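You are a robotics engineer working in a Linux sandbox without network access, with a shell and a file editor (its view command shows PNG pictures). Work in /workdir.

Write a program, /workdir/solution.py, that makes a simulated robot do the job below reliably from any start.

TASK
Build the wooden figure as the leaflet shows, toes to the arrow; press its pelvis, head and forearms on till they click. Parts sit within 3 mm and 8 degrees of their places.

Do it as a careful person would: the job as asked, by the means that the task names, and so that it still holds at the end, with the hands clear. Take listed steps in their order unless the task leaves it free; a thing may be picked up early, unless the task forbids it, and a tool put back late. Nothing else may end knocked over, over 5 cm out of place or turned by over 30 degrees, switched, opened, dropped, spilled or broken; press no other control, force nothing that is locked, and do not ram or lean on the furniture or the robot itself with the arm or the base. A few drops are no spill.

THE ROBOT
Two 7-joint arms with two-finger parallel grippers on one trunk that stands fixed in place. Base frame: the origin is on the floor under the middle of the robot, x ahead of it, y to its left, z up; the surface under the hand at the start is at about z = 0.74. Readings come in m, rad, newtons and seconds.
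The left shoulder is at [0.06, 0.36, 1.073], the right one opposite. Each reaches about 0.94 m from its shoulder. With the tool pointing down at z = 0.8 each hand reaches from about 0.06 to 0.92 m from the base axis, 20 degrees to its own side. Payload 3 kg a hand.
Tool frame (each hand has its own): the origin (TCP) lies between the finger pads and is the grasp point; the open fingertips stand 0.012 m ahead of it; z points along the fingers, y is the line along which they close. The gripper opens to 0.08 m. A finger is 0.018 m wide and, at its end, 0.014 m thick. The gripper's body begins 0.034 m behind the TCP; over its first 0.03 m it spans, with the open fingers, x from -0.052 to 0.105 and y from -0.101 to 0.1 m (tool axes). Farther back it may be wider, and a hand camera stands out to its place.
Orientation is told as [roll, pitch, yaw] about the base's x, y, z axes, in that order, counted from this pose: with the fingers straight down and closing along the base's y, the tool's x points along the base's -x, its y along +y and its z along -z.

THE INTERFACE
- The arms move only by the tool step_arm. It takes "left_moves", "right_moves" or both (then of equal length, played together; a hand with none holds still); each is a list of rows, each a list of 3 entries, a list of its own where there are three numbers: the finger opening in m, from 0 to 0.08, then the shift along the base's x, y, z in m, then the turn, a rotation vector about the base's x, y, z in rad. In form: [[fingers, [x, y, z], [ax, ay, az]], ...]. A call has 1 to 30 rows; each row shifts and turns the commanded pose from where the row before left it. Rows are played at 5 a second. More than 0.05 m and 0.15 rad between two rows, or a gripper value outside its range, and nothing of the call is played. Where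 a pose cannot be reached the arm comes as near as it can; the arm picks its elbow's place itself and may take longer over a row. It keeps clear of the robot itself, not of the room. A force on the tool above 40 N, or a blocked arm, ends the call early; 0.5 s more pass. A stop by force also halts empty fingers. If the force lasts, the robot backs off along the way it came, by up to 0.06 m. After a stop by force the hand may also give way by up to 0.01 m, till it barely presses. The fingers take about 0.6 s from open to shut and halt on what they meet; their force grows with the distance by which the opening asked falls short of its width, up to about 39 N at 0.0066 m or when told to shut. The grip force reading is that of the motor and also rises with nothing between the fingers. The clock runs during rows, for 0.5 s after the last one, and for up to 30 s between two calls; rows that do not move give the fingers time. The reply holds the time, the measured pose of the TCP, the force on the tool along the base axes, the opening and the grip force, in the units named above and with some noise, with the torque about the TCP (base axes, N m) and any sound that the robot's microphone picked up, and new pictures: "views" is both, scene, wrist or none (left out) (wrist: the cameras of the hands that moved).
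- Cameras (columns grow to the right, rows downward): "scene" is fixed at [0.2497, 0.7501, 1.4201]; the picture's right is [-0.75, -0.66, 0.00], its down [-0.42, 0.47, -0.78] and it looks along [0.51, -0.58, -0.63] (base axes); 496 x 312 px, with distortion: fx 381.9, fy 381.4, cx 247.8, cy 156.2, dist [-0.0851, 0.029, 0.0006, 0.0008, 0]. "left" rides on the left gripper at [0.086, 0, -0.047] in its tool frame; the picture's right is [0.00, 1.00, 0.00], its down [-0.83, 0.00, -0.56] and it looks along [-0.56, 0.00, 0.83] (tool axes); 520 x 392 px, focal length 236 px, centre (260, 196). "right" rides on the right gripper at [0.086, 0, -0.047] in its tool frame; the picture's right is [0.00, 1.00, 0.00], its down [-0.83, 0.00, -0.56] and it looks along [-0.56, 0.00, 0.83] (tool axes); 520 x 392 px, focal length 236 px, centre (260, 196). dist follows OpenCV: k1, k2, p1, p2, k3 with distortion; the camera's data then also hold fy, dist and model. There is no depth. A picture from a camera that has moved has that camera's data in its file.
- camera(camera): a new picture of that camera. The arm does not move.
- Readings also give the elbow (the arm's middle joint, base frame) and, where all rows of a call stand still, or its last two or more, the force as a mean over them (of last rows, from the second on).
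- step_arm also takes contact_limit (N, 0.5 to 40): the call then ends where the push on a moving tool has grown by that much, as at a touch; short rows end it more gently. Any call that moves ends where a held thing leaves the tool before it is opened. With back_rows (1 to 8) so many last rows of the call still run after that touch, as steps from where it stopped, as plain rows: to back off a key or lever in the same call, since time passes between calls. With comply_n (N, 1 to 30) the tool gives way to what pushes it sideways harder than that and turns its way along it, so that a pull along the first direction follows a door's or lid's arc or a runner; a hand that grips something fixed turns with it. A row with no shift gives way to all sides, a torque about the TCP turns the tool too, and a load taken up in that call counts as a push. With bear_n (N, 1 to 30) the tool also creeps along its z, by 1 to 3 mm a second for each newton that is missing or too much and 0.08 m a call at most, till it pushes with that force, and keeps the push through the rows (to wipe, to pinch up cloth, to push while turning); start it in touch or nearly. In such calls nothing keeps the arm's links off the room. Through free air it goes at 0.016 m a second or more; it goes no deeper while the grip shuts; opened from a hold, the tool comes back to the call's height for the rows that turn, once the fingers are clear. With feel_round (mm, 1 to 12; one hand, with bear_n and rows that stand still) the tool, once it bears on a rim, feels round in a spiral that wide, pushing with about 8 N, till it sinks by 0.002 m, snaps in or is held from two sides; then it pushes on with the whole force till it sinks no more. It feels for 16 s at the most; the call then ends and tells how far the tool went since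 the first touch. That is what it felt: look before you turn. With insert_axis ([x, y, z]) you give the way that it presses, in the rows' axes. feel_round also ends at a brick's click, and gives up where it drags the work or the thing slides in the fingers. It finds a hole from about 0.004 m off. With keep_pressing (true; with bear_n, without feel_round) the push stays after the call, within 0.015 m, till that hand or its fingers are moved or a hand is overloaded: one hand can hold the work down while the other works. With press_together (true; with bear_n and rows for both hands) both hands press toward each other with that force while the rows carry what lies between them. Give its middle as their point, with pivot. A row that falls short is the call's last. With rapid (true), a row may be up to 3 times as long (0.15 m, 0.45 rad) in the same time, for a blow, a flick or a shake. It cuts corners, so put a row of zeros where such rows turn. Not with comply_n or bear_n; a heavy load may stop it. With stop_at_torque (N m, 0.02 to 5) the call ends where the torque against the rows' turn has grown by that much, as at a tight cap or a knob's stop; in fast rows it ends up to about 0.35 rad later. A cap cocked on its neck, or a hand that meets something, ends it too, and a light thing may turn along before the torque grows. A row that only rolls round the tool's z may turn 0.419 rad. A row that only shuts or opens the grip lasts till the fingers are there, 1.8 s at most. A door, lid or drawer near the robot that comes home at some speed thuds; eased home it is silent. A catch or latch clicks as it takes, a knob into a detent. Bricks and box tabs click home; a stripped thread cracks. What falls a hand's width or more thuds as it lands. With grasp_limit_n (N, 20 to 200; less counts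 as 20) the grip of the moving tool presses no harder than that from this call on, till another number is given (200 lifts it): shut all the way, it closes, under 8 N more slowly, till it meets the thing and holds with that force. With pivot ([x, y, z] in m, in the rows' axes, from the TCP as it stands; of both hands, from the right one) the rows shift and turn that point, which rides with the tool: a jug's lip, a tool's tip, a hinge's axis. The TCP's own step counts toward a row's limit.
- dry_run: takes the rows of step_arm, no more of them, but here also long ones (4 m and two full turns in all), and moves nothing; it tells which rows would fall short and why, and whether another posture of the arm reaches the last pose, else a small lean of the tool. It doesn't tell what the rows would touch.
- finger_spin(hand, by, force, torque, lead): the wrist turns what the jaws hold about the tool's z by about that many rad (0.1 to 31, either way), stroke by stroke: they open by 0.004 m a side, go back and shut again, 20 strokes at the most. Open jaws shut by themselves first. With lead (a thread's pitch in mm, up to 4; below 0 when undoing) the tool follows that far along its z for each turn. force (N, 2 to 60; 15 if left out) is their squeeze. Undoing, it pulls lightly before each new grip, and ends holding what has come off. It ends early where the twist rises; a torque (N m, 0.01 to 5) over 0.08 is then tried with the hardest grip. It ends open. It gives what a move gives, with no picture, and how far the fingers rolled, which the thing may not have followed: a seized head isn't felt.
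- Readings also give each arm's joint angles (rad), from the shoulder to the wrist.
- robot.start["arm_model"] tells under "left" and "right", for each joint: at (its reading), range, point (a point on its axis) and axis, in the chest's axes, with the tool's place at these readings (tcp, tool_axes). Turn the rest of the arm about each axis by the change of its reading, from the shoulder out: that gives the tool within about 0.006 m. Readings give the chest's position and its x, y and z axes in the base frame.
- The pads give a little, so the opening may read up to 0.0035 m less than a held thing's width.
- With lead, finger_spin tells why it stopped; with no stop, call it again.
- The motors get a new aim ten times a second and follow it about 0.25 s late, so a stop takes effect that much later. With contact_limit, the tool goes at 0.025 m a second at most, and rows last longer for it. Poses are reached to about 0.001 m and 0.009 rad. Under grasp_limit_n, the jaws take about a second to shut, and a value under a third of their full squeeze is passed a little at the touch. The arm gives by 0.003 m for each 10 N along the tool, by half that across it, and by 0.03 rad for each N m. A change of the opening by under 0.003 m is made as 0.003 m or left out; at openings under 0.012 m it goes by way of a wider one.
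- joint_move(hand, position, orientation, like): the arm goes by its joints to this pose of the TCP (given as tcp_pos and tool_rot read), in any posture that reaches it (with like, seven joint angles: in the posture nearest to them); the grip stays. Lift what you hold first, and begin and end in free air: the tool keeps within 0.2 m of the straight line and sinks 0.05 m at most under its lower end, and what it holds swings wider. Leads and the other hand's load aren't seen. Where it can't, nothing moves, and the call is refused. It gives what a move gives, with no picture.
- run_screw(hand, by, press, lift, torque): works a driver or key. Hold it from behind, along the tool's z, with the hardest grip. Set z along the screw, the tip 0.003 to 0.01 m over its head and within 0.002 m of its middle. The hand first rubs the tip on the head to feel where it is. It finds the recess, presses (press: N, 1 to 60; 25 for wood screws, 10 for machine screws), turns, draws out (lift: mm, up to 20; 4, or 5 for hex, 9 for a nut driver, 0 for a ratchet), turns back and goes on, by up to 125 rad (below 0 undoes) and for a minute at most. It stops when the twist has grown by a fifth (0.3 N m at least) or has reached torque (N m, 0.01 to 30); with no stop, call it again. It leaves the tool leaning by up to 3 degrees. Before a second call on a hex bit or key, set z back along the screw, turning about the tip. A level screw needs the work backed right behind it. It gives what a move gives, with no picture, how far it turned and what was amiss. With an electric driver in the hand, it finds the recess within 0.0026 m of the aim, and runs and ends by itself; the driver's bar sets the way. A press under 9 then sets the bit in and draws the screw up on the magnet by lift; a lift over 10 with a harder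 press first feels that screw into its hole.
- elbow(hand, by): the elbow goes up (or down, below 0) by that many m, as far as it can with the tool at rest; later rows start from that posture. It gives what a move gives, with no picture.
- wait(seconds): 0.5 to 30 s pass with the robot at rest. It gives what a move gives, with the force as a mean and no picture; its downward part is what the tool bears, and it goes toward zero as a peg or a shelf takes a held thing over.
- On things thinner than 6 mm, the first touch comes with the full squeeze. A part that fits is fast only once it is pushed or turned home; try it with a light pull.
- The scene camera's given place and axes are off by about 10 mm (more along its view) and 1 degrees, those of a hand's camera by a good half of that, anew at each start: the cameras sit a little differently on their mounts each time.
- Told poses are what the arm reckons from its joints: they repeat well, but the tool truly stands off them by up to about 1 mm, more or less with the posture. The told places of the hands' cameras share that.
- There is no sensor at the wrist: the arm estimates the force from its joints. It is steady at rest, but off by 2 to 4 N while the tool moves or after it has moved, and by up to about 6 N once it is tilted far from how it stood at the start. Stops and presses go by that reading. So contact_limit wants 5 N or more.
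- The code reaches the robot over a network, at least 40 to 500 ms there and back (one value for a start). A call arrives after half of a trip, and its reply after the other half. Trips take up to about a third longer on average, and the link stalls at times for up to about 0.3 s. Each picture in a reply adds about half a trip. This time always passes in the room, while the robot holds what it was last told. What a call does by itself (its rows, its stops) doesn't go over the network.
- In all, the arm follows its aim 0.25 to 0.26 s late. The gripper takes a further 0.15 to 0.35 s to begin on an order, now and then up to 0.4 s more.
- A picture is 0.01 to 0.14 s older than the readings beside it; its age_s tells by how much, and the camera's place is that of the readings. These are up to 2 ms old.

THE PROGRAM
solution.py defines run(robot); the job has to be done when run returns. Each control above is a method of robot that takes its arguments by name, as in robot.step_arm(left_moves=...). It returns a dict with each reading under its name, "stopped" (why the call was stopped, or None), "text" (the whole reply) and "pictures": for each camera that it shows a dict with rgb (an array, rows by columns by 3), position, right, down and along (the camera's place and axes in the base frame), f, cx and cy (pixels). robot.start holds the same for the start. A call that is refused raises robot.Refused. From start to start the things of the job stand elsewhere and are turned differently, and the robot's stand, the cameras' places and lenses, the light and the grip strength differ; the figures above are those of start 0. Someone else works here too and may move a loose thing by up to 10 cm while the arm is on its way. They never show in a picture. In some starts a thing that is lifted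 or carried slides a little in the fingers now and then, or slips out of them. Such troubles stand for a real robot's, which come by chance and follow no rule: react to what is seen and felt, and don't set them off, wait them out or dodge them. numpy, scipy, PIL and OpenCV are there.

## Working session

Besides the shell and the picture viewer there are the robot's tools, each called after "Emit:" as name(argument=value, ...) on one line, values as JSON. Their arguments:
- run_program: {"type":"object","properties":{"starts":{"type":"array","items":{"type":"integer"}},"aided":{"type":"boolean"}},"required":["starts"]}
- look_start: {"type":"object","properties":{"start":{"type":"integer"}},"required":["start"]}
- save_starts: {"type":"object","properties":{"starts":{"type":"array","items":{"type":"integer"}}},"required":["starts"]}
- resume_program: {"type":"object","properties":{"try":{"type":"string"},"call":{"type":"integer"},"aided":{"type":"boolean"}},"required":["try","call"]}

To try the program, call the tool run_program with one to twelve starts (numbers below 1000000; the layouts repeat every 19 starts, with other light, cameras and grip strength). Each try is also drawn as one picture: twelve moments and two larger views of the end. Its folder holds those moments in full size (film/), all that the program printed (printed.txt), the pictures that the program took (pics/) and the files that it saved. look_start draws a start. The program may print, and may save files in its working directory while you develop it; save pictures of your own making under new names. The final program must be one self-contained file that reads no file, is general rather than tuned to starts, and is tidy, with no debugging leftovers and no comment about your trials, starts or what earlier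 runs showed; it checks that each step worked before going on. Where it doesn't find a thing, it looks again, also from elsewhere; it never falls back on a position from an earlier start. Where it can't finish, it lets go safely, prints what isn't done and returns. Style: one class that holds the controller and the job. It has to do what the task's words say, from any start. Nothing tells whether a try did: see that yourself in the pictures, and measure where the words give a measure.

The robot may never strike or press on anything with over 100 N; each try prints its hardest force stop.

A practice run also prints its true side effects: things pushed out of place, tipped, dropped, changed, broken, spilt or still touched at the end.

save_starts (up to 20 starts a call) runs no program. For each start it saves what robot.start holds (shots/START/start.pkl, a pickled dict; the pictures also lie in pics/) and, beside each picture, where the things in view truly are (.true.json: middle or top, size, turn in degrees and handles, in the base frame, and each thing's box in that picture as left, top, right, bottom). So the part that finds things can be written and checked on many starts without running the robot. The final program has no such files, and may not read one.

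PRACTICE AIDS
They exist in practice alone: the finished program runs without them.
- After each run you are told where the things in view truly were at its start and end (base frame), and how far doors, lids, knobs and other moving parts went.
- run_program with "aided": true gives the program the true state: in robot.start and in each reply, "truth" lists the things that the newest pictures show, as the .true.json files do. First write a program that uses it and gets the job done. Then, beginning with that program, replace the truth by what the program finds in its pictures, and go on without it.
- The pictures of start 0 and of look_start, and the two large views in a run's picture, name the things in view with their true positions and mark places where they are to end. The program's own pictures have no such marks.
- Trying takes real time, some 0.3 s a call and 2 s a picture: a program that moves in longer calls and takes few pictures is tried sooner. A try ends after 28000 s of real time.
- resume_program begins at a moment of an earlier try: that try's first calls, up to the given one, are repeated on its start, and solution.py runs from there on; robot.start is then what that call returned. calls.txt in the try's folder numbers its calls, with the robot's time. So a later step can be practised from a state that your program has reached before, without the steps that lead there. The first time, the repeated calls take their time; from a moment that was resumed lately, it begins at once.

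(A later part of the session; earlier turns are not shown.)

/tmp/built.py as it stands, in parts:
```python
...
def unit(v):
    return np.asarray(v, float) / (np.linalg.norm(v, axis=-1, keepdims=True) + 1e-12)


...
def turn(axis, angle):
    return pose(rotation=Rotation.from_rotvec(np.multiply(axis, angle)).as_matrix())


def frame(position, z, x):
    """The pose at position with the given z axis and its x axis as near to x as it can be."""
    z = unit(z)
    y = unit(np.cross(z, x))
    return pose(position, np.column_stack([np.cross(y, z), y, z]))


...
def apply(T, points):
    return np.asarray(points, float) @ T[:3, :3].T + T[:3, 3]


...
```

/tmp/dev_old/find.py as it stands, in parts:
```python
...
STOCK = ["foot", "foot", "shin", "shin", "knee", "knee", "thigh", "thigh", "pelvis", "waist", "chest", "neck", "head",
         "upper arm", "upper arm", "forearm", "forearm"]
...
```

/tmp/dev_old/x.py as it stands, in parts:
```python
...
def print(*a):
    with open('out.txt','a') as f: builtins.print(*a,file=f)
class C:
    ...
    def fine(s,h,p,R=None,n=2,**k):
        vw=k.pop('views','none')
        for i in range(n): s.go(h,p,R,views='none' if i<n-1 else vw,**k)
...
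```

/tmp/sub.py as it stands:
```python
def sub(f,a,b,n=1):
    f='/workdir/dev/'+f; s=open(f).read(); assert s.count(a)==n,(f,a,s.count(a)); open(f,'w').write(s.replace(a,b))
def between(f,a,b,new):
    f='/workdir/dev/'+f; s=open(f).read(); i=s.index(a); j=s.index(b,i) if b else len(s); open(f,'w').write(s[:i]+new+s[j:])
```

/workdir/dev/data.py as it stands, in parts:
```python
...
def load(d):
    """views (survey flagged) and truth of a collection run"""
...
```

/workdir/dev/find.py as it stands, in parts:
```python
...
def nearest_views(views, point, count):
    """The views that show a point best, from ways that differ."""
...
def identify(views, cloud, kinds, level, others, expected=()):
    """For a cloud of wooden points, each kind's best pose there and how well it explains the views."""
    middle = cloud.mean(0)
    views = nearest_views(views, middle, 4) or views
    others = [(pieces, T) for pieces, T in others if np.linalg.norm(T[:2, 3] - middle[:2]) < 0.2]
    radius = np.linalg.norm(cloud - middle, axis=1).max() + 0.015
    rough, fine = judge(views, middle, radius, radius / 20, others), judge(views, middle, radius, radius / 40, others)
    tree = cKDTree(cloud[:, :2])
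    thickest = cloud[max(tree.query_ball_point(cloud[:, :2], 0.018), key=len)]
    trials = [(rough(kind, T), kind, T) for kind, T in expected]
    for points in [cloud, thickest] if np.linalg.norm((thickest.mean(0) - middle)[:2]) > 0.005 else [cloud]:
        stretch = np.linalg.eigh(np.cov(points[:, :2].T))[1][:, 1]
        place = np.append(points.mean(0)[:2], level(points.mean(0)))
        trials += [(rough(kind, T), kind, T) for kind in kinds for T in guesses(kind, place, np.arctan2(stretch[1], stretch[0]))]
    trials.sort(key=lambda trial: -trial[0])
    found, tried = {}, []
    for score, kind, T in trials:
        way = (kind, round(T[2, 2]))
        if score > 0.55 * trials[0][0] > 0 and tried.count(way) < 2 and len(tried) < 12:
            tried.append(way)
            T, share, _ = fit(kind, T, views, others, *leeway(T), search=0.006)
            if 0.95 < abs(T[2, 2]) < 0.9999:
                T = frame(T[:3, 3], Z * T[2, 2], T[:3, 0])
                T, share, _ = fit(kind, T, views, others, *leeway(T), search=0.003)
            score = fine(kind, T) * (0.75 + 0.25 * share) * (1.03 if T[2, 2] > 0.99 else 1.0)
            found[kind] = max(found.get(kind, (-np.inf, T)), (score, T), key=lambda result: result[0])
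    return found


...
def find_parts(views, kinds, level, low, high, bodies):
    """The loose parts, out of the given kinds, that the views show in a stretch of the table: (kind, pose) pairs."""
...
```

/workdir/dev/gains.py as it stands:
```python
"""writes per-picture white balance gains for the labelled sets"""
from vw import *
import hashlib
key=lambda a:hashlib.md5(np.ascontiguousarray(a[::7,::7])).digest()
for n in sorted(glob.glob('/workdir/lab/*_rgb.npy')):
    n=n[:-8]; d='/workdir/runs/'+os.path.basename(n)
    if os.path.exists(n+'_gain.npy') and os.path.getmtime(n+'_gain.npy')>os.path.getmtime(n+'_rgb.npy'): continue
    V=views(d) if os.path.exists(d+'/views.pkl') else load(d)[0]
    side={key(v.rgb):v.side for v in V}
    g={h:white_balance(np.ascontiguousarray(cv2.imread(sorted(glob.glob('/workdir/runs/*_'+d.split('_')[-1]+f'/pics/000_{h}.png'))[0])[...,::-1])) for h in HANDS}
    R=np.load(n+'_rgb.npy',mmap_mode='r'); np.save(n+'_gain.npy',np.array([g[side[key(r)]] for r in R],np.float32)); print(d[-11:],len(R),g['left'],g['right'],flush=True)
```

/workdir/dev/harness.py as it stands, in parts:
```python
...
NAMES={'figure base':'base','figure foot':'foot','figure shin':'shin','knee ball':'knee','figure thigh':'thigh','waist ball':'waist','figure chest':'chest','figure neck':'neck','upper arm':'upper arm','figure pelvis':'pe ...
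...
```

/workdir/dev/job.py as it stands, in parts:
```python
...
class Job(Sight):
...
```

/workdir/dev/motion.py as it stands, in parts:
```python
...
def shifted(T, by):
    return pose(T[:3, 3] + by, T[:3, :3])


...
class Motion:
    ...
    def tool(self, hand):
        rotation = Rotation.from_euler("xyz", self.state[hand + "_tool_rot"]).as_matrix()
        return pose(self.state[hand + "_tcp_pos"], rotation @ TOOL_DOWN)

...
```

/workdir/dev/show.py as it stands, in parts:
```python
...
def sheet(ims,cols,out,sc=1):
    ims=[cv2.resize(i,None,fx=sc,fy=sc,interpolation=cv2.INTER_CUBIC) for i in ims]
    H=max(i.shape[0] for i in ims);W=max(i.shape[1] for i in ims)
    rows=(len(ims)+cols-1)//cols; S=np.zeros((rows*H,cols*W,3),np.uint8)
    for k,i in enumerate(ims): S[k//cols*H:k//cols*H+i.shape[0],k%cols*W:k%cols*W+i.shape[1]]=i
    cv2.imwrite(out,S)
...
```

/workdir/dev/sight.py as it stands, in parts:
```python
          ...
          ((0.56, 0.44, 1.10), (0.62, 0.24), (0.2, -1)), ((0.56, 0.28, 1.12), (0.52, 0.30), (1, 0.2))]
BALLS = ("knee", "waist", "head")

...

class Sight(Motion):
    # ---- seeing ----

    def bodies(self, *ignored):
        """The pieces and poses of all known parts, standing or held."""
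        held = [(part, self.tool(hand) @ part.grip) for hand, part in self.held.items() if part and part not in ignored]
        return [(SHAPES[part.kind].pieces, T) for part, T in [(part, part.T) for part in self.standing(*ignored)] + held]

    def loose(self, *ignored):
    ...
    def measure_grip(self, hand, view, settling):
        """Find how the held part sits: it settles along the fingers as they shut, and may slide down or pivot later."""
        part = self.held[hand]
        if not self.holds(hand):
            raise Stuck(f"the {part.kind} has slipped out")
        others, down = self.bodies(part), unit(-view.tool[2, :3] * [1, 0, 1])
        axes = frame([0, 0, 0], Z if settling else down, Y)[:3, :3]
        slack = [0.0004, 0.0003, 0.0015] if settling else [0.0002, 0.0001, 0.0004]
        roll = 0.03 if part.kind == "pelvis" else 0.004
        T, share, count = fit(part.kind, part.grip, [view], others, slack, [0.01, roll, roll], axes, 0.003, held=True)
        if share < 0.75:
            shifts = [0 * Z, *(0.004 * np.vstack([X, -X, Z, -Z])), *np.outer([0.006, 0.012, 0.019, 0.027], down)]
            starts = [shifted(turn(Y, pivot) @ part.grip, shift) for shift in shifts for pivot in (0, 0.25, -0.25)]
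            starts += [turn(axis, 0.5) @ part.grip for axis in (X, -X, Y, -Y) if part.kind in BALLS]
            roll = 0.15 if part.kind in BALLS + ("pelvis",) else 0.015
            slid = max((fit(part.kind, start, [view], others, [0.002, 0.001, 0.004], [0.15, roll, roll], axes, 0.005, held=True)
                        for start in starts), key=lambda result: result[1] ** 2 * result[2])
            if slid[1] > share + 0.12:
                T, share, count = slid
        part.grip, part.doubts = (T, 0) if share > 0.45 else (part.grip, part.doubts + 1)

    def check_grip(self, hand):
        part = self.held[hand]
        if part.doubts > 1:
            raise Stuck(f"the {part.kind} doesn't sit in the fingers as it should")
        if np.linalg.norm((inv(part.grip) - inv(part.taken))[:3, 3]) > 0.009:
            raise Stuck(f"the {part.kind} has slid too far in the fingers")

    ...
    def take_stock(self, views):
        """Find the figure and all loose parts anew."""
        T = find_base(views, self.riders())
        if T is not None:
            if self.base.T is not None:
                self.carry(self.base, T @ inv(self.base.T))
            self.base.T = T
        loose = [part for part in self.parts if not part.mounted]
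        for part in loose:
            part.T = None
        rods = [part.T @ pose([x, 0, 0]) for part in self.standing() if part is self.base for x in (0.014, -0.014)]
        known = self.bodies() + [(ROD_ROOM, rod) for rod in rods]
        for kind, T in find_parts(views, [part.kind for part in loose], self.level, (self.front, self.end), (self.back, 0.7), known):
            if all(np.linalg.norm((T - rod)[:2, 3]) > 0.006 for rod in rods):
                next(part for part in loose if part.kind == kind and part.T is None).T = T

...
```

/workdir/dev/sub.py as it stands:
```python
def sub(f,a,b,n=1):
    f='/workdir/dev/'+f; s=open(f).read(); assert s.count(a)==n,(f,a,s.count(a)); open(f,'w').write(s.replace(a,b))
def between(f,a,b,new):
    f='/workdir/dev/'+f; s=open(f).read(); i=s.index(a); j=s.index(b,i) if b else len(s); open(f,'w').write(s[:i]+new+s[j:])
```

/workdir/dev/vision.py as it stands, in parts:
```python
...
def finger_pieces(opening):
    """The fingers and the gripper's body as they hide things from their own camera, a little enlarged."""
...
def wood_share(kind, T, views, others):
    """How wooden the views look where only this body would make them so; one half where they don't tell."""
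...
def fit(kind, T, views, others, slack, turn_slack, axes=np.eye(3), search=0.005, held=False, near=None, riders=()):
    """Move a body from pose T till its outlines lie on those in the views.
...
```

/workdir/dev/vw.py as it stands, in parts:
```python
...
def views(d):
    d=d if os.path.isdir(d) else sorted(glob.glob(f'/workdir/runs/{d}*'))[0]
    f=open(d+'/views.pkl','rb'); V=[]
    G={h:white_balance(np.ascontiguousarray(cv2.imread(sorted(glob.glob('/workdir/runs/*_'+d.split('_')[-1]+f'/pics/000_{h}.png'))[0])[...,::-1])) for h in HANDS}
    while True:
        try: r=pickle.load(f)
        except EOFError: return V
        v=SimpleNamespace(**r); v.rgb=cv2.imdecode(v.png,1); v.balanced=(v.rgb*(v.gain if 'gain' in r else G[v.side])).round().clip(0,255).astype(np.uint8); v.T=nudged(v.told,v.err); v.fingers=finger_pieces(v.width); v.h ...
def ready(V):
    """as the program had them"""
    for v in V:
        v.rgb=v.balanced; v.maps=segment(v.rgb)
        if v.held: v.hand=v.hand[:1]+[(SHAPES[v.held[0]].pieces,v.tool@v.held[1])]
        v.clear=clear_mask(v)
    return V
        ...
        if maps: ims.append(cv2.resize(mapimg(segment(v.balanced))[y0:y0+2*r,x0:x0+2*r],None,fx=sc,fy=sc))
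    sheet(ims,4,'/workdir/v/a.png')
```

```bash
cd /workdir/dev; export OPENBLAS_NUM_THREADS=1; sleep 120; cat /tmp/l3.log | cut -c1-600; pgrep -f label3; cat train.py | sed -n 1,108p
```

```text
025_start66 275
025_start68 191
025_start70 205
8449
import numpy as np, cv2, glob, pickle, sys, time, os
cv2.setNumThreads(1)
def layers(a,b,c): return [('-',3,a),('-',a,a),('v',a,b),('-',b,b),('v',b,c),('v',c,c),('v',c,c),('^',c,c),('^',c,b),('^',b,a),('^',a,a),('-',a,6)]
OPS='--v-vvv^^^^-'
def widen(P,a,b,c,rng):
    out=[]
    for (op,ci,co),(W,bias) in zip(layers(a,b,c),P):
        o,i=W.shape[0],W.shape[1]//9; N=(rng.standard_normal((co,9,ci))*W.std()*0.7).astype(np.float32); N[:o]=0; N[:o,:,:i]=W.reshape(o,9,i)
        out.append((N.reshape(co,-1),np.append(bias,np.zeros(co-o,np.float32))))
    return out
F=np.float32
def features(rgb):
    L=np.log(rgb.astype(F)+8); return np.stack([1.5*(L[...,1]-4.4),5*(L[...,0]-L[...,1])-1,3*(L[...,1]-L[...,2])-1])
def cols(x):
    C,B,H,W=x.shape; p=np.zeros((C,B,H+2,W+2),F); p[:,:,1:-1,1:-1]=x; c=np.empty((9,C,B,H,W),F)
    for k in range(9): c[k]=p[:,:,k//3:k//3+H,k%3:k%3+W]
    return c.reshape(9*C,-1)
def pool(x): x=x[:,:,::2]+x[:,:,1::2]; return (x[...,::2]+x[...,1::2])
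def up(x): return x.repeat(2,3).repeat(2,2)
def forward(P,x,keep=None):
    skips=[]
    for i,(op,(W,b)) in enumerate(zip(OPS,P)):
        co=len(b)
        if op=='v': skips.append(x); x=pool(x)*F(0.25)
        if op=='^': x=up(x)+skips.pop()
        c=cols(x); y=W@c; y+=b[:,None]; x=y.reshape(co,*x.shape[1:])
        if i<len(P)-1: x=np.maximum(x,F(0.1)*x)
        if keep is not None: keep.append((c,x))
    return x
def backward(P,keep,g):
    G=[None]*len(P); skips=[]
    for i in range(len(P)-1,-1,-1):
        op=OPS[i]; c,y=keep[i]; W=P[i][0]; co,ci=W.shape[0],W.shape[1]//9
        if i<len(P)-1: g=g*((y>0)*F(0.9)+F(0.1))
        gf=g.reshape(co,-1); G[i]=((c@gf.T).T,gf.sum(1))
        if i==0: break
        g=(W.reshape(co,9,ci)[:,::-1].transpose(2,1,0).reshape(ci,9*co)@cols(g)).reshape(ci,*g.shape[1:])
        if op=='^': skips.append(g); g=pool(g)
        if op=='v': g=up(g*F(0.25))+skips.pop()
    return G
def softmax(z): e=np.exp(z-z.max(0)); return e/e.sum(0)
def segment(P,rgb):
    x=features(cv2.copyMakeBorder(rgb,0,8,0,8,cv2.BORDER_REFLECT))[:,None]
    return softmax(forward(P,x))[:,0,:392,:520]
S=96
class Data:
    def __init__(s,names,seed):
        s.rng=np.random.default_rng(seed); s.index=[]; w=[]
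        for n in names:
            for i,sp in enumerate(pickle.load(open(n+'_spots.pkl','rb'))):
                s.index.append((n,i,sp)); w.append(1+min((0.01/np.maximum(sp[:,3],0.1)**2).sum(),3))
        s.w=np.array(w)/sum(w); s.items=[s.read() for _ in range(160)]; s.hard=[]; s.spots=[]; s.k=0
    def read(s):
        n,i,sp=s.index[s.rng.choice(len(s.index),p=s.w)]
        return (np.load(n+'_rgb.npy',mmap_mode='r')[i]*np.load(n+'_gain.npy')[i]).round().clip(0,255).astype(np.uint8),np.array(np.load(n+'_lab.npy',mmap_mode='r')[i]),sp
    def crop(s):
        r=s.rng; u=r.random(); s.k+=1
        if s.k%8==0: s.items[s.k//8%len(s.items)]=s.read()
        i=s.items[r.integers(len(s.items))]; c=r.uniform([30,30],[490,362])
        if u<0.7 and len(i[2]):
            w=1/np.maximum(i[2][:,3],0.07)**2; x,y,rad,d=i[2][r.choice(len(w),p=w/w.sum())]; c=np.array([x,y])+r.normal(0,10+0.45*min(rad,110),2)
        elif u<0.82 and s.hard: i,*c=s.hard[r.integers(len(s.hard))]; c=np.array(c)+r.normal(0,12,2)
        rgb,lab,_=i; c=np.clip(c,20,[500,372])
        if r.random()<0.5: k=1; a=r.integers(4)*np.pi/2; c=np.floor(c)+0.5
        else: k=np.exp(r.uniform(-0.4,0.2)); a=r.uniform(0,6.283)
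        A=k*np.array([[np.cos(a),-np.sin(a)],[np.sin(a),np.cos(a)]])*[r.choice([-1,1]),1]
        im=cv2.warpAffine(rgb,np.column_stack([A,c-A@np.full(2,(S-1)/2)]),(S,S),flags=cv2.INTER_CUBIC|cv2.WARP_INVERSE_MAP,borderMode=cv2.BORDER_REFLECT).astype(F)
        lb=cv2.warpAffine(lab,np.column_stack([A,2*c+0.5-A@np.full(2,(2*S-1)/2)]),(2*S,2*S),flags=cv2.INTER_NEAREST|cv2.WARP_INVERSE_MAP,borderValue=255)
        if r.random()<0.3: im=cv2.GaussianBlur(im,(0,0),r.uniform(0.3,0.9))
        elif r.random()<0.15: im=im+r.uniform(0,0.7)*(im-cv2.GaussianBlur(im,(0,0),1))
        im=np.maximum(im,0)/F(128); im=im**F(np.exp(r.normal(0,0.08)))*(128*np.exp(r.normal(0,0.2)+r.normal(0,0.035,3))).astype(F)
        if r.random()<0.3: im=im*np.exp(cv2.resize(r.normal(-0.1,0.2,(3,3)).astype(F),(S,S),interpolation=cv2.INTER_CUBIC))[...,None]
        g=im.mean(2,keepdims=True); im=g+(im-g)*F(np.exp(r.normal(0,0.06)))
        if r.random()<0.5: im+=r.standard_normal((S,S,1),F)*F(r.uniform(0,3))+r.standard_normal((S,S,3),F)*F(r.uniform(0,2))
        t=np.stack([cv2.resize((lb==m).astype(F),(S,S),interpolation=cv2.INTER_AREA) for m in range(6)])
        ok=t.sum(0)>0.99; top=t.argmax(0).astype(np.uint8); K=np.ones((5,5),np.uint8)
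        edge=cv2.dilate(top,K)!=cv2.erode(top,K)
        w=ok*(0.6+1.5*edge+2*cv2.dilate((t[2]+t[3]>0.2).astype(np.uint8),K))
        return features(np.clip(im,0,255)),t,w.astype(F),(i,A,c)
def quant(P):
    out=[]
    for W,b in P:
        s=np.maximum(abs(W).max(1,keepdims=True),1e-4)/31; s=s.astype(np.float16).astype(F); out.append(((np.round(W/s)*s).astype(F),b))
    return out
if __name__=='__main__':
    out,steps,lr0,init=sys.argv[1],int(sys.argv[2]),float(sys.argv[3]),sys.argv[4]
    names=[n[:-8] for n in sorted(glob.glob('/workdir/lab/*_rgb.npy')) if not any(h in n for h in os.environ.get('HOLD','xx').split())]
    D=Data(names,int(time.time())); print(len(D.items),len(D.spots),flush=True); rng=np.random.default_rng(0)
    P=pickle.load(open(init,'rb'))
    if len(sys.argv)>5: P=widen(P,*eval(sys.argv[5]),rng)
    P=[[W.copy(),b.copy()] for W,b in P]; M=[[0*a for a in p] for p in P]; Q=[[0*a for a in p] for p in P]; run=0; t0=time.time(); B=6; norm=None
    for step in range(1,steps+1):
        G=[[0*a for a in p] for p in P]; Pq=quant(P) if step>0.8*steps else P
        for _ in range(B):
            x,t,w,(i,A,c)=D.crop(); keep=[]; p=softmax(forward(Pq,x[:,None],keep))[:,0]
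            l=w*(t*np.log((t+1e-6)/(p+1e-6))).sum(0); run+=l.mean()/B
            bad=cv2.blur(l,(7,7))
            if bad.max()>1.2 and step>500:
                yy,xx=np.unravel_index(bad.argmax(),bad.shape); D.hard.append((i,*(c+A@(np.array([xx,yy])-(S-1)/2)))); D.hard=D.hard[-120:]
            for a,g in zip(G,backward(Pq,keep,((p-t)*w/F(S*S*B))[:,None])): a[0]+=g[0]; a[1]+=g[1]
        n=np.sqrt(sum((a**2).sum() for g in G for a in g)); norm=n if norm is None else 0.98*norm+0.02*min(n,3*norm); k=F(min(1,2*norm/n))
        lr=lr0*min(step/200,1)*(0.01+0.99*min(1,(1-step/steps)/0.7))
        for p,g,m,q in zip(P,G,M,Q):
            for j in range(2):
                m[j]=0.9*m[j]+F(0.1)*k*g[j]; q[j]=0.99*q[j]+F(0.01)*(k*g[j])**2
                p[j]-=(F(lr)*(m[j]/F(1-0.9**step)/(np.sqrt(q[j]/F(1-0.99**step))+F(1e-8))+(F(0.03)*p[j] if j==0 else 0))).astype(F)
        if step%500==0: print(step,round(run/500,4),int(time.time()-t0),flush=True); run=0; pickle.dump(P,open(out,'wb'))
    pickle.dump(quant(P),open(out,'wb'))
```

```bash
cd /workdir/dev; export OPENBLAS_NUM_THREADS=1; while pgrep -f label3.py >/dev/null; do sleep 5; done; tail -2 /tmp/l3.log | cut -c1-900; python3 gains.py | tail -1; ls ../lab/*_rgb.npy | wc -l; df -h /workdir | tail -1; python3 -c "
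import pickle; print([W.shape for W,b in pickle.load(open('net4.pkl','rb'))])"; (HOLD='start44' nohup python3 train.py net5.pkl 24000 0.002 net4.pkl > /tmp/train.log 2>&1 &)
cat > gs.py <<'E'
"""gs.py RUN... : statistics of weak grip measurements"""
from vw import *
from harness import NAMES as NM
from sight import *
MID={k:(lambda c:(c.min(0)+c.max(0))/2)(np.vstack([p.corners for p in s.pieces])) for k,s in SHAPES.items()}
MID['chest']=np.array([0,0,0.030]); MID['head']=np.array([0,0,0.0205])
out=[]
for r in sys.argv[1:]:
    V=views(r)
    for i,v in enumerate(V):
        if not(v.held and i and V[i-1].held and V[i-1].held[0]==v.held[0] and v.held[0]!='base'): continue
        k,g=V[i-1].held; tr=[t for t in v.truth if NM.get(t['name'])==k]
        if not tr or v.width<0.003: continue
        err=lambda T:min(np.linalg.norm(apply(v.tool@T,MID[k])-t['centre']) for t in tr)*1000
        if err(g)>45: continue
        ready([v]); v.hand=[(finger_pieces(v.width),v.tool)]; others=[(SHAPES[a].pieces,T) for a,T in v.bodies]
        down=unit(-v.tool[2,:3]*[1,0,1]); axes=frame([0,0,0],down,Y)[:3,:3]; roll=0.03 if k=='pelvis' else 0.004
        T,share,count=fit(k,g,[v],others,[0.0002,0.0001,0.0004],[0.01,roll,roll],axes,0.003,held=True)
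        res=[]
        if share<0.75:
            shifts=[0*Z,*(0.004*np.vstack([X,-X,Z,-Z])),*np.outer([0.006,0.012,0.019,0.027],down)]
            starts=[shifted(turn(Y,p)@g,s) for s in shifts for p in(0,.25,-.25)]+[turn(a,.5)@g for a in(X,-X,Y,-Y) if k in BALLS]
            roll=0.15 if k in BALLS+('pelvis',) else 0.015
            res=[fit(k,s,[v],others,[0.002,0.001,0.004],[0.15,roll,roll],axes,0.005,held=True) for s in starts]
        out.append(dict(run=r,i=i,kind=k,g=g,T=T,share=share,count=count,e0=err(g),e1=err(T),res=[(*x,err(x[0])) for x in res],width=v.width,down=down))
pickle.dump(out,open('/tmp/gs.pkl','wb')); print(len(out))
E
timeout 500 python3 gs.py 024_start59 024_start61 024_start63 024_start64 025_start66 025_start68 025_start70 025_start71 023_start62 023_start65
```

```text
025_start71 315
{'base/held': '0/12', 'base/mounted': '32/828', 'chest': '8/292', 'chest/held': '0/20', 'chest/mounted': '0/191', 'foot': '2/191', 'foot/held': '0/47', 'foot/true': '0/1190', 'forearm': '6/695', 'forearm/held': '0/40', 'forearm/mounted': '15/73', 'head': '3/373', 'head/held': '0/42', 'head/mounted': '0/108', 'knee': '10/378', 'knee/held': '0/49', 'knee/mounted': '1/751', 'neck': '8/381', 'neck/held': '1/32', 'neck/mounted': '0/146', 'pelvis': '27/365', 'pelvis/held': '0/44', 'pelvis/mounted': '1/240', 'shin': '9/281', 'shin/held': '0/40', 'shin/mounted': '0/1005', 'thigh': '16/248', 'thigh/held': '0/50', 'thigh/mounted': '2/662', 'unmatched chest': '0/37', 'unmatched head': '0/4', 'unmatched knee': '0/3', 'unmatched neck': '0/4', 'unmatched pelvis': '0/39', 'unmatched thigh': '0/100', 'unmatched upper arm': '0/11', 'upper arm': '18/875', 'upper arm/held': '0/43', 'upper arm/mounted': '3/
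025_start71 315 [0.95 0.99 1.06] [1.02 0.99 1.  ]
40
/dev/vda        252G   10G   72G  13% /
[(12, 27), (12, 108), (18, 108), (18, 162), (26, 162), (26, 234), (26, 234), (26, 234), (18, 234), (12, 162), (12, 108), (6, 108)]
769
```

```bash
cd /workdir/dev; export OPENBLAS_NUM_THREADS=1; cat > /tmp/gs2.py <<'E'
import sys; sys.path.insert(0,'/workdir/dev')
from vw import *
O=pickle.load(open('/tmp/gs.pkl','rb'))
print('fine',sum(o['share']>=.75 for o in O),'fine but wrong',[(o['run'][-2:],o['i'],o['kind'],round(o['e1'],1),round(o['share'],2)) for o in O if o['share']>=.75 and o['e1']>3.5])
for o in O:
    if o['res']:
        b=max(o['res'],key=lambda r:r[1]**2*r[2]); m=SHAPES[o['kind']].middle; d=1000*np.linalg.norm(apply(b[0],m)-apply(o['g'],m)); t=min(o['res'],key=lambda r:r[3])
        print(f"{o['run'][-2:]}:{o['i']} {o['kind'][:5]} {o['share']:.2f}/{o['count']} e{o['e0']:.0f},{o['e1']:.0f} | {b[1]:.2f}/{b[2]} d{d:.0f} a{np.degrees(np.linalg.norm(gap(o['g'],b[0])[1])):.0f} e{b[3]:.0f}",'ADOPT' if b[1]>o['share']+.12 else '')
E
python3 /tmp/gs2.py | cut -c1-700 | head -70
```

```text
fine 680 fine but wrong [('61', 81, 'shin', np.float64(4.0), np.float64(0.99)), ('61', 82, 'shin', np.float64(3.6), np.float64(1.0)), ('66', 113, 'thigh', np.float64(6.8), np.float64(0.95)), ('66', 114, 'thigh', np.float64(7.3), np.float64(0.95)), ('66', 115, 'thigh', np.float64(6.5), np.float64(0.99)), ('66', 116, 'thigh', np.float64(6.5), np.float64(0.99)), ('66', 117, 'thigh', np.float64(6.6), np.float64(0.99)), ('66', 118, 'thigh', np.float64(6.9), np.float64(0.98)), ('66', 119, 'thigh', np.float64(6.1), np.float64(1.0)), ('66', 120, 'thigh', np.float64(7.1), np.float64(0.98)), ('66', 121, 'thigh', np.float64(7.2), np.float64(0.99)), ('66', 122, 'thigh', np.float64(6.9), np.float64(1.0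))
59:104 thigh 0.64/50 e1,1 | 0.78/40 d4 a5 e5 ADOPT
61:92 shin 0.72/76 e1,1 | 0.84/75 d1 a1 e1 
64:70 shin 0.68/76 e1,1 | 0.78/93 d4 a1 e3 
64:110 thigh 0.73/22 e1,1 | 0.78/18 d1 a8 e2 
64:147 neck 0.30/81 e3,3 | 0.89/102 d6 a26 e4 ADOPT
64:148 neck 0.43/81 e3,2 | 0.96/107 d5 a20 e5 ADOPT
64:149 neck 0.69/80 e2,3 | 0.92/106 d5 a25 e2 ADOPT
64:150 neck 0.70/80 e3,2 | 0.91/102 d5 a24 e3 ADOPT
64:151 neck 0.73/81 e2,3 | 0.93/104 d4 a21 e2 ADOPT
64:152 neck 0.63/79 e3,2 | 1.00/81 d4 a8 e2 ADOPT
64:153 neck 0.74/77 e3,3 | 1.00/85 d4 a10 e5 ADOPT
64:154 neck 0.72/78 e2,2 | 0.94/85 d4 a10 e3 ADOPT
64:155 neck 0.64/78 e2,2 | 0.97/89 d5 a11 e5 ADOPT
64:156 neck 0.70/77 e2,2 | 0.96/80 d5 a8 e4 ADOPT
64:157 neck 0.55/78 e2,2 | 0.90/92 d8 a15 e8 ADOPT
66:48 foot 0.67/60 e2,2 | 0.75/59 d4 a4 e3 
66:112 thigh 0.65/84 e4,5 | 1.00/85 d3 a10 e7 ADOPT
66:133 thigh 0.50/24 e1,1 | 0.65/20 d1 a11 e1 ADOPT
66:134 thigh 0.71/86 e1,1 | 0.99/88 d9 a19 e7 ADOPT
66:155 pelvi 0.71/35 e2,2 | 0.95/37 d7 a3 e9 ADOPT
66:156 pelvi 0.41/39 e9,9 | 0.67/33 d1 a12 e9 ADOPT
66:157 pelvi 0.56/34 e9,9 | 0.62/40 d2 a4 e9 
66:213 neck 0.67/33 e1,1 | 0.85/41 d7 a1 e7 ADOPT
66:217 neck 0.15/66 e5,6 | 0.83/36 d28 a27 e27 ADOPT
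66:218 neck 0.00/82 e28,28 | 0.29/98 d16 a24 e15 ADOPT
66:219 neck 0.00/82 e28,28 | 0.21/70 d15 a10 e21 ADOPT
66:220 neck 0.00/82 e27,27 | 0.24/72 d14 a4 e16 ADOPT
66:221 neck 0.00/82 e27,27 | 0.25/76 d15 a5 e13 ADOPT
66:301 head 0.61/62 e1,1 | 0.79/71 d1 a7 e2 ADOPT
68:120 waist 0.69/83 e2,2 | 0.75/84 d1 a2 e1 
68:122 waist 0.52/61 e2,2 | 0.71/49 d1 a7 e1 ADOPT
68:140 neck 0.58/36 e2,2 | 0.61/36 d0 a4 e2 
68:148 head 0.68/79 e0,0 | 0.74/89 d1 a15 e1 
70:72 shin 0.67/48 e1,1 | 0.69/45 d3 a2 e4 
70:88 knee 0.71/21 e2,2 | 1.00/14 d4 a4 e6 ADOPT
70:92 knee 0.37/35 e9,9 | 1.00/43 d3 a60 e6 ADOPT
70:118 knee 0.24/51 e4,4 | 1.00/54 d5 a8 e2 ADOPT
70:122 knee 0.60/42 e2,2 | 0.70/43 d4 a11 e2 
70:188 upper 0.73/45 e1,1 | 0.78/46 d7 a2 e6 
71:92 thigh 0.71/48 e1,1 | 0.85/65 d6 a10 e6 ADOPT
71:190 thigh 0.69/42 e1,2 | 0.95/41 d3 a10 e5 ADOPT
71:191 thigh 0.71/78 e6,5 | 1.00/83 d7 a7 e2 ADOPT
71:205 pelvi 0.67/18 e1,2 | 0.86/22 d23 a13 e11 ADOPT
71:275 pelvi 0.73/160 e2,2 | 0.79/156 d2 a5 e3 
62:31 chest 0.60/65 e5,4 | 1.00/67 d4 a2 e2 ADOPT
62:48 foot 0.72/85 e2,2 | 0.86/76 d2 a1 e3 ADOPT
62:55 thigh 0.66/91 e1,1 | 0.80/92 d3 a4 e3 ADOPT
62:104 knee 0.38/21 e2,2 | 0.70/20 d5 a2 e6 ADOPT
62:198 chest 0.75/150 e0,2 | 0.77/159 d1 a3 e1 
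62:199 chest 0.74/148 e0,2 | 0.75/148 d2 a1 e2 
62:200 chest 0.72/149 e1,2 | 0.73/149 d1 a1 e2 
65:72 shin 0.57/69 e1,1 | 0.66/71 d1 a2 e1 
65:77 knee 0.55/56 e3,3 | 1.00/57 d3 a27 e1 ADOPT
65:78 knee 0.68/56 e4,4 | 1.00/58 d3 a27 e1 ADOPT
65:79 knee 0.52/52 e3,3 | 0.96/51 d1 a28 e3 ADOPT
65:80 knee 0.61/56 e4,4 | 1.00/57 d2 a30 e2 ADOPT
65:81 knee 0.59/56 e4,4 | 1.00/59 d6 a26 e2 ADOPT
65:82 knee 0.64/56 e4,4 | 1.00/57 d0 a26 e4 ADOPT
65:83 knee 0.62/52 e4,4 | 0.98/52 d2 a25 e2 ADOPT
65:84 knee 0.61/56 e3,3 | 1.00/58 d4 a31 e2 ADOPT
65:85 knee 0.62/56 e3,3 | 0.98/59 d6 a25 e3 ADOPT
65:86 knee 0.64/56 e3,3 | 1.00/56 d1 a26 e2 ADOPT
65:87 knee 0.55/51 e3,3 | 0.96/55 d3 a26 e1 ADOPT
65:88 knee 0.62/56 e3,3 | 1.00/56 d2 a28 e1 ADOPT
65:89 knee 0.62/56 e4,4 | 1.00/58 d6 a27 e2 ADOPT
65:90 knee 0.66/56 e4,4 | 1.00/58 d2 a27 e2 ADOPT
65:91 knee 0.56/52 e4,4 | 1.00/52 d3 a25 e1 ADOPT
65:92 knee 0.62/56 e3,3 | 1.00/56 d1 a29 e4 ADOPT
65:93 knee 0.59/56 e3,3 | 1.00/59 d5 a26 e2 ADOPT
```

```bash
cd /workdir/dev; export OPENBLAS_NUM_THREADS=1; cat > gs3.py <<'E'
"""compares ways of re-measuring weak grips (after gs.py)"""
from vw import *
from harness import NAMES as NM
from sight import *
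MID={k:(lambda c:(c.min(0)+c.max(0))/2)(np.vstack([p.corners for p in s.pieces])) for k,s in SHAPES.items()}
MID['chest']=np.array([0,0,0.030]); MID['head']=np.array([0,0,0.0205])
if not os.path.exists('/tmp/weak.pkl'):
    O=[o for o in pickle.load(open('/tmp/gs.pkl','rb')) if o['res']]; W=[]; C={}
    for o in O:
        if o['run'] not in C: C={o['run']:views(o['run'])}
        V=C[o['run']]; i=o['i']
        if i+1>=len(V) or not V[i+1].held or (W and W[-1][0]['run']==o['run'] and i-W[-1][0]['i']<4 and o['share']>.5): continue
        W.append((o,V[i]))
    pickle.dump(W,open('/tmp/weak.pkl','wb'))
W=pickle.load(open('/tmp/weak.pkl','rb'))
for o,v in W:
    ready([v]); v.hand=[(finger_pieces(v.width),v.tool)]; k,g=o['kind'],o['g']; others=[(SHAPES[a].pieces,T) for a,T in v.bodies]; down=o['down']; axes=frame([0,0,0],down,Y)[:3,:3]
    t=min((t for t in v.truth if NM.get(t['name'])==k),key=lambda t:np.linalg.norm(apply(v.tool@g,MID[k])-t['centre']))
    def err(T): W_=v.tool@T; e=1000*(apply(W_,MID[k])-t['centre']); return f"{np.hypot(*e[:2]):.1f},{e[2]:.0f},{np.degrees(np.arccos(W_[2,2].clip(-1,1)))-t['tilt']:.0f}"
    roll=0.15 if k in BALLS+('pelvis',) else 0.015; contact=apply(inv(g),[0,0,0.003]); s=''
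    shifts=[0*Z,*(0.004*np.vstack([X,-X,Z,-Z])),*np.outer([0.006,0.012,0.019,0.027],down)]
    starts=[shifted(turn(Y,p)@g,s) for s in shifts for p in(0,.25,-.25)]+[turn(a,.5)@g for a in(X,-X,Y,-Y) if k in BALLS]
    res=[fit(k,s,[v],others,[0.0008,0.0008,0.004],[0.15,roll,roll],axes,0.005,held=True) for s in starts]
    def merit(r):
        T,share,count=r; d=(apply(T,contact)-apply(g,contact))@axes
        return share*min(count/(0.8*o['count']),1)-40*np.hypot(*d[:2])-4*abs(d[2])-0.15*np.linalg.norm(gap(g,T)[1])
    b=max(res,key=merit); old=max(o['res'],key=lambda r:r[1]**2*r[2])
    print(f"{o['run'][-2:]}:{o['i']} {k[:5]} {o['share']:.2f} [{err(o['T'])}] old {old[1]:.2f}[{err(old[0])}] new {b[1]:.2f} m{merit(b)-o['share']:+.2f} [{err(b[0])}]",flush=True)
E
timeout 560 python3 gs3.py | head -60
```

```text
64:147 neck 0.30 [2.6,1,-4] old 0.89[3.2,-3,21] new 0.93 m+0.55 [0.5,1,5]
64:148 neck 0.43 [2.4,0,-3] old 0.96[1.1,4,16] new 1.00 m+0.50 [0.6,2,7]
64:152 neck 0.63 [2.2,0,-5] old 1.00[0.8,-2,3] new 0.99 m+0.29 [0.3,-0,4]
64:156 neck 0.70 [2.2,1,-6] old 0.96[1.5,-4,2] new 0.92 m+0.18 [1.0,1,5]
66:112 thigh 0.65 [4.4,1,-2] old 1.00[5.7,3,7] new 0.96 m+0.20 [4.6,3,6]
66:133 thigh 0.50 [0.4,1,-0] old 0.65[0.7,-0,9] new 0.60 m+0.04 [0.6,-0,4]
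66:155 pelvi 0.71 [1.1,-2,-0] old 0.95[2.6,-9,1] new 0.95 m+0.20 [0.8,-2,-0]
66:156 pelvi 0.41 [8.9,-1,1] old 0.67[8.9,-2,-0] new 0.64 m+0.08 [7.9,-1,-0]
66:213 neck 0.67 [0.9,-0,1] old 0.85[5.5,3,2] new 0.84 m+0.10 [1.9,-1,14]
66:217 neck 0.15 [4.7,3,-61] old 0.83[4.5,-27,-35] new 0.81 m+0.22 [4.3,-27,-35]
66:218 neck 0.00 [3.7,-28,-30] old 0.29[4.6,-14,-6] new 0.00 m-0.00 [3.7,-28,-30]
66:219 neck 0.00 [3.4,-27,-29] old 0.21[8.9,-19,-19] new 0.21 m+0.01 [4.7,-16,-18]
66:220 neck 0.00 [16.2,-22,-87] old 0.24[4.1,-15,-83] new 0.00 m-0.00 [16.2,-22,-87]
68:120 waist 0.69 [0.7,1,-1] old 0.75[0.6,1,0] new 0.73 m+0.03 [0.8,1,1]
70:88 knee 0.71 [1.2,-1,-3] old 1.00[4.6,-3,1] new 0.79 m+0.06 [1.3,-1,-1]
70:118 knee 0.24 [3.5,-2,-4] old 1.00[1.2,2,3] new 1.00 m+0.70 [3.6,-4,2]
70:188 upper 0.73 [0.6,1,-0] old 0.78[5.7,-3,-1] new 0.72 m-0.03 [0.4,0,-0]
71:190 thigh 0.69 [1.4,-1,1] old 0.95[5.1,-1,9] new 0.90 m+0.12 [5.0,-1,9]
71:205 pelvi 0.67 [0.1,2,-1] old 0.86[1.3,-11,-13] new 0.86 m+0.15 [1.2,-8,-14]
71:275 pelvi 0.73 [1.3,1,2] old 0.79[2.9,-0,4] new 0.77 m+0.00 [1.3,1,3]
62:31 chest 0.60 [3.7,3,-3] old 1.00[0.7,2,-1] new 0.99 m+0.33 [2.9,1,-0]
62:55 thigh 0.66 [0.5,-1,0] old 0.80[3.1,-0,4] new 0.78 m+0.10 [0.6,-2,1]
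62:198 chest 0.75 [0.2,-2,0] old 0.77[0.4,-1,2] new 0.77 m+0.00 [0.5,-0,3]
65:77 knee 0.55 [2.4,-2,-28] old 1.00[0.9,-1,-1] new 1.00 m+0.29 [1.6,-1,-1]
65:81 knee 0.59 [3.2,-2,-28] old 1.00[2.3,1,-2] new 1.00 m+0.27 [2.5,-2,-3]
65:85 knee 0.62 [2.7,-2,-28] old 0.98[2.9,2,-3] new 0.98 m+0.22 [1.9,-1,-4]
65:89 knee 0.62 [2.8,-2,-28] old 1.00[2.0,1,-1] new 1.00 m+0.23 [1.7,-2,-4]
65:93 knee 0.59 [3.1,-1,-28] old 1.00[1.7,1,-2] new 1.00 m+0.27 [2.1,-1,-4]
65:97 knee 0.59 [3.4,-1,-28] old 1.00[0.6,1,-3] new 1.00 m+0.28 [2.5,-1,-4]
65:101 knee 0.59 [2.9,-2,-28] old 1.00[1.0,-0,-3] new 0.98 m+0.25 [1.9,-1,-3]
65:244 upper 0.70 [1.2,1,-1] old 1.00[3.0,-1,-1] new 0.94 m+0.22 [1.3,1,0]
65:248 upper 0.59 [1.3,1,-2] old 0.86[1.1,-0,-1] new 0.95 m+0.25 [2.0,-1,-6]
65:252 upper 0.63 [1.4,1,-2] old 0.96[2.4,-1,-1] new 0.90 m+0.25 [1.7,1,0]
```

```bash
cd /workdir/dev; export OPENBLAS_NUM_THREADS=1; python3 - <<'E'
from sub import *
between('sight.py','        if share < 0.75:\n            shifts','    def check_grip','''        if share < 0.75:
            shifts = [0 * Z, *(0.004 * np.vstack([X, -X, Z, -Z])), *np.outer([0.006, 0.012, 0.019, 0.027], down)]
            starts = [shifted(turn(Y, pivot) @ part.grip, shift) for shift in shifts for pivot in (0, 0.25, -0.25)]
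            starts += [turn(axis, angle) @ part.grip for axis in (X, -X, Y, -Y) for angle in (0.5, 1.0) if part.kind in STUBBY]
            roll = 0.15 if part.kind in STUBBY + ("pelvis",) else 0.015
            fits = [fit(part.kind, start, [view], others, [0.0008, 0.0008, 0.004], [0.15, roll, roll], axes, 0.005, held=True)
                    for start in starts]
            merits = [found * min(length / (0.8 * count + 1), 1) - unlikeliness(part, slid, axes) for slid, found, length in fits]
            if max(merits) > max(share + 0.15, 0.55):
                T, share, count = fits[np.argmax(merits)]
        part.grip, part.doubts = (T, 0) if share > 0.45 else (part.grip, part.doubts + 1)

''')
sub('sight.py','BALLS = ("knee", "waist", "head")','STUBBY = ("knee", "waist", "neck", "head")\nPAD = np.array([0, 0, 0.003])')
sub('sight.py','''class Sight(Motion):''','''def unlikeliness(part, grip, axes):
    """The cost of believing that a held part has gone to another grip; it slides most easily along the last of the axes."""
    shift = (apply(grip @ inv(part.grip), PAD) - PAD) @ axes
    off_pads = np.linalg.norm((apply(grip, SHAPES[part.kind].skin) - PAD)[:, ::2], axis=1).min() > 0.007
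    return 40 * np.hypot(*shift[:2]) + 4 * abs(shift[2]) + 0.15 * np.linalg.norm(gap(part.grip, grip)[1]) + off_pads


class Sight(Motion):''')
E
sed -i 's/BALLS/STUBBY/g' gs.py gs3.py
cat > /tmp/fp.py <<'E'
import sys; sys.path.insert(0,'/workdir/dev')
from vw import *
import find
from job import *
from harness import NAMES as NM
for r,rng in (('025_start71',range(0,16)),('025_start71',range(339,355)),('025_start66',range(0,16)),('025_start68',range(0,16))):
    V=ready([views(r)[i] for i in rng]) if 0 else None
    A=views(r); V=ready([A[i] for i in rng]); sc=pickle.load(open(glob.glob(f'/workdir/runs/{r}')[0]+'/scene.pkl','rb')); j=Job(SimpleNamespace(start=sc['start'])); j.boards=sc['boards']
    known=[(SHAPES[k].pieces,T) for (k,T),m in zip(V[-1].bodies,V[-1].mounted) if m] if rng[0] else [(SHAPES['base'].pieces,sc['T'][0])]
    kinds=STOCK[1:] if not rng[0] else ['head','thigh','upper arm','upper arm','forearm','forearm']
    F=find_parts(V,kinds,j.level,(sc['front'],sc['end']),(sc['back'],0.7),known); s=''
    for k,T in F:
        o=known+[(SHAPES[a].pieces,b) for a,b in F if b is not T]; W=nearest_views(V,apply(T,SHAPES[k].middle),4); _,sh,n=fit(k,T,W,o,1e-4,1e-4,search=0.003)
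        s+=f"{k[:4]}{'*%.2f'%T[1,3] if T[1,3]>0.55 else ''} {sh:.2f}/{wood_share(k,T,W,o):.2f} "
    print(r,rng[0],s,flush=True)
E
timeout 560 python3 /tmp/fp.py; grep -n "stock" ../runs/025_start71/out.txt | cut -c1-110; tail -1 /tmp/train.log
```

```text
025_start71 0 shin 0.28/0.82 uppe 0.71/0.86 shin 0.61/0.68 pelv 0.74/0.91 thig*0.66 0.16/0.78 foot 0.39/0.72 fore 0.95/0.87 fore 0.78/0.87 foot 0.43/0.83 ches 0.60/0.92 wais 0.66/0.81 head 0.63/0.91 thig*0.67 0.35/0.79 knee 0.16/0.81 
025_start71 339 head 0.73/0.58 uppe 0.91/0.87 uppe 0.90/0.86 thig*0.67 0.12/0.87 fore 0.97/0.90 fore 0.97/0.90 
025_start66 0 uppe 0.73/0.85 thig 0.69/0.85 knee 0.81/0.69 neck 0.69/0.67 knee 0.93/0.80 uppe 0.58/0.73 fore 0.35/0.68 fore 0.43/0.74 wais 0.69/0.84 thig 0.87/0.86 pelv 0.43/0.89 foot 0.90/0.88 foot 0.71/0.83 shin 0.90/0.88 head 0.60/0.86 shin 0.63/0.76 ches 0.53/0.85 
025_start68 0 foot 0.79/0.85 head 0.72/0.87 knee 0.90/0.78 shin 0.80/0.83 thig 0.84/0.87 uppe 0.48/0.79 fore 0.45/0.66 thig 0.71/0.88 shin 0.75/0.82 pelv 0.40/0.75 knee 0.74/0.83 foot 0.45/0.62 wais 0.46/0.77 ches 0.29/0.78 
2:v16 stock missing [] lying ['pelvis', 'head', 'thigh']
103:v112 stock missing [] lying ['pelvis', 'head']
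106:v130 stock missing [] lying ['pelvis', 'head']
109:v148 stock missing [] lying ['pelvis', 'head']
112:v166 stock missing [] lying ['pelvis', 'head']
115:v184 stock missing [] lying ['pelvis', 'head']
147:v224 stock missing [] lying ['pelvis', 'head']
156:v248 stock missing [] lying ['pelvis', 'head']
167:v272 stock missing [] lying ['pelvis', 'head']
182:v296 stock missing [] lying ['pelvis', 'head']
241:v358 stock missing [] lying ['head']
259:v382 stock missing [] lying ['head']
274:v408 stock missing [] lying []
277:v426 stock missing [] lying []
331:v480 stock missing [] lying ['head']
334:v498 stock missing [] lying []
3500 0.1902 283
```

```bash
cd /workdir/dev; export OPENBLAS_NUM_THREADS=1; sed -i "s/    A=views(r); V=ready/    A=views(r); E={v.side:v.err for v in A}\n    for v in A: v.T=nudged(v.told,E[v.side])\n    V=ready/; s/,('025_start71',range(339,355)),/,('025_start71',range(96,112)),/; s/kinds=STOCK\[1:\] if not rng\[0\] else .*/kinds=[k for (k,T),m in zip(V[0].bodies,V[0].mounted) if not m]+['thigh'] if rng[0] else STOCK[1:]/" /tmp/fp.py; timeout 560 python3 /tmp/fp.py; sed -n 95,116p ../runs/025_start71/out.txt | cut -c1-130
```

```text
025_start71 0 uppe 0.90/0.81 thig 0.99/0.94 uppe 0.88/0.90 shin 0.96/0.87 shin 0.94/0.87 pelv 0.84/0.94 thig*0.67 0.14/0.90 foot 0.89/0.89 fore 0.97/0.89 fore 1.00/0.91 knee 0.95/0.78 foot 0.97/0.88 ches 0.92/0.95 knee 0.96/0.88 wais 1.00/0.91 head 1.00/0.96 neck 0.99/0.80 
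025_start71 96 uppe 0.93/0.86 uppe 0.91/0.89 pelv 0.85/0.94 thig*0.67 0.09/0.90 fore 0.96/0.87 fore 0.97/0.91 ches 0.93/0.96 wais 1.00/0.90 head 1.00/0.95 neck 0.97/0.74 
025_start66 0 uppe 0.96/0.89 thig 1.00/0.91 knee 0.92/0.78 neck 0.97/0.73 knee 0.98/0.82 uppe 0.98/0.84 fore 0.97/0.94 fore 0.98/0.91 thig 0.95/0.89 wais 0.99/0.89 pelv 0.83/0.95 foot 1.00/0.91 foot 0.88/0.86 shin 1.00/0.92 head 1.00/0.96 shin 0.91/0.80 ches 0.91/0.93 
025_start68 0 foot 0.88/0.88 head 0.86/0.97 knee 0.96/0.82 shin 0.95/0.83 thig 0.99/0.92 uppe 0.78/0.92 fore 0.97/0.92 fore 0.94/0.93 thig 1.00/0.94 shin 0.92/0.85 pelv 0.94/0.95 knee 0.97/0.86 foot 0.80/0.82 neck 1.00/0.88 uppe 0.92/0.87 wais 1.00/0.89 ches 0.90/0.93 
   v91 c232 over seat [-0.3  0.1 78. ] pin75 F[ 0.2 -0.7  0.3]
   v91 c233 over seat [-0.7 -0.  67.6] pin75 F[-0.9  1.7  1.4]
   v92 grip thigh d[ 4.7 -0.3 -3.9] a[-0.1 -9.9 -0.1] sh0.27/52 err[-2.6  4.1  4. ] tilt9/1 yaw-150/19
   v92 c235 over seat [-0.6  0.1  6.2] pin75 F[-2.3  0.2  2.8]
   v93 sits thigh True d[0.1 0.1 1. ] sh0.80/51 err[-0.6 -0.6  0.1] tilt0/0 yaw-150/19
== step 11 put the right thigh on c237 t581.1 real376
c237 grip thigh left at[540.2 671.1 798.6] tilt38 w24+16 cost13.6
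!! STUCK the thigh is not where it was @ lose
v112 stock missing [] lying ['pelvis', 'head']
c274 grip thigh left at[539.8 669.6 740.5] tilt0 w24+16 cost-0.3
!! STUCK the thigh is not where it was @ lose
v130 stock missing [] lying ['pelvis', 'head']
c311 grip thigh left at[539.3 672.2 740.6] tilt0 w24+16 cost-0.3
!! STUCK the thigh is not where it was @ lose
v148 stock missing [] lying ['pelvis', 'head']
c348 grip thigh left at[540.8 671.5 740.2] tilt0 w24+16 cost-0.3
!! STUCK the thigh is not where it was @ lose
v166 stock missing [] lying ['pelvis', 'head']
c385 grip thigh left at[539.2 671.9 740.6] tilt0 w24+16 cost-0.3
!! STUCK the thigh is not where it was @ lose
v184 stock missing [] lying ['pelvis', 'head']
c422 grip thigh left at[603.2 359.9 739.9] tilt0 w24+16 cost0.0
```

```bash
cd /workdir/dev; export OPENBLAS_NUM_THREADS=1; python3 - <<'E'
from sub import *
sub('find.py','''            score = fine(kind, T) * (0.75 + 0.25 * share) * (1.03 if T[2, 2] > 0.99 else 1.0)
''','''            score = fine(kind, T) * min(0.75 + 0.25 * share, 4 * share ** 2) * (1.03 if T[2, 2] > 0.99 else 1.0)
''')
sub('sight.py','(self.back, 0.7), known)','(self.back, 0.66), known)')
E
cat > /tmp/cl.py <<'E'
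import sys; sys.path.insert(0,'/workdir/dev')
from vw import *
ims=[]
for d in sorted(glob.glob('/workdir/runs/02[345]_*')):
    f=open(d+'/views.pkl','rb'); r=pickle.load(f); im=cv2.imdecode(r['png'],1); im=np.ascontiguousarray(im[:330,:400]); cv2.putText(im,d[-2:],(3,25),0,0.8,(255,0,0),2); ims.append(im)
sheet(ims,4,'/workdir/v/a.png')
E
python3 /tmp/cl.py
```

```text
(no output)
```

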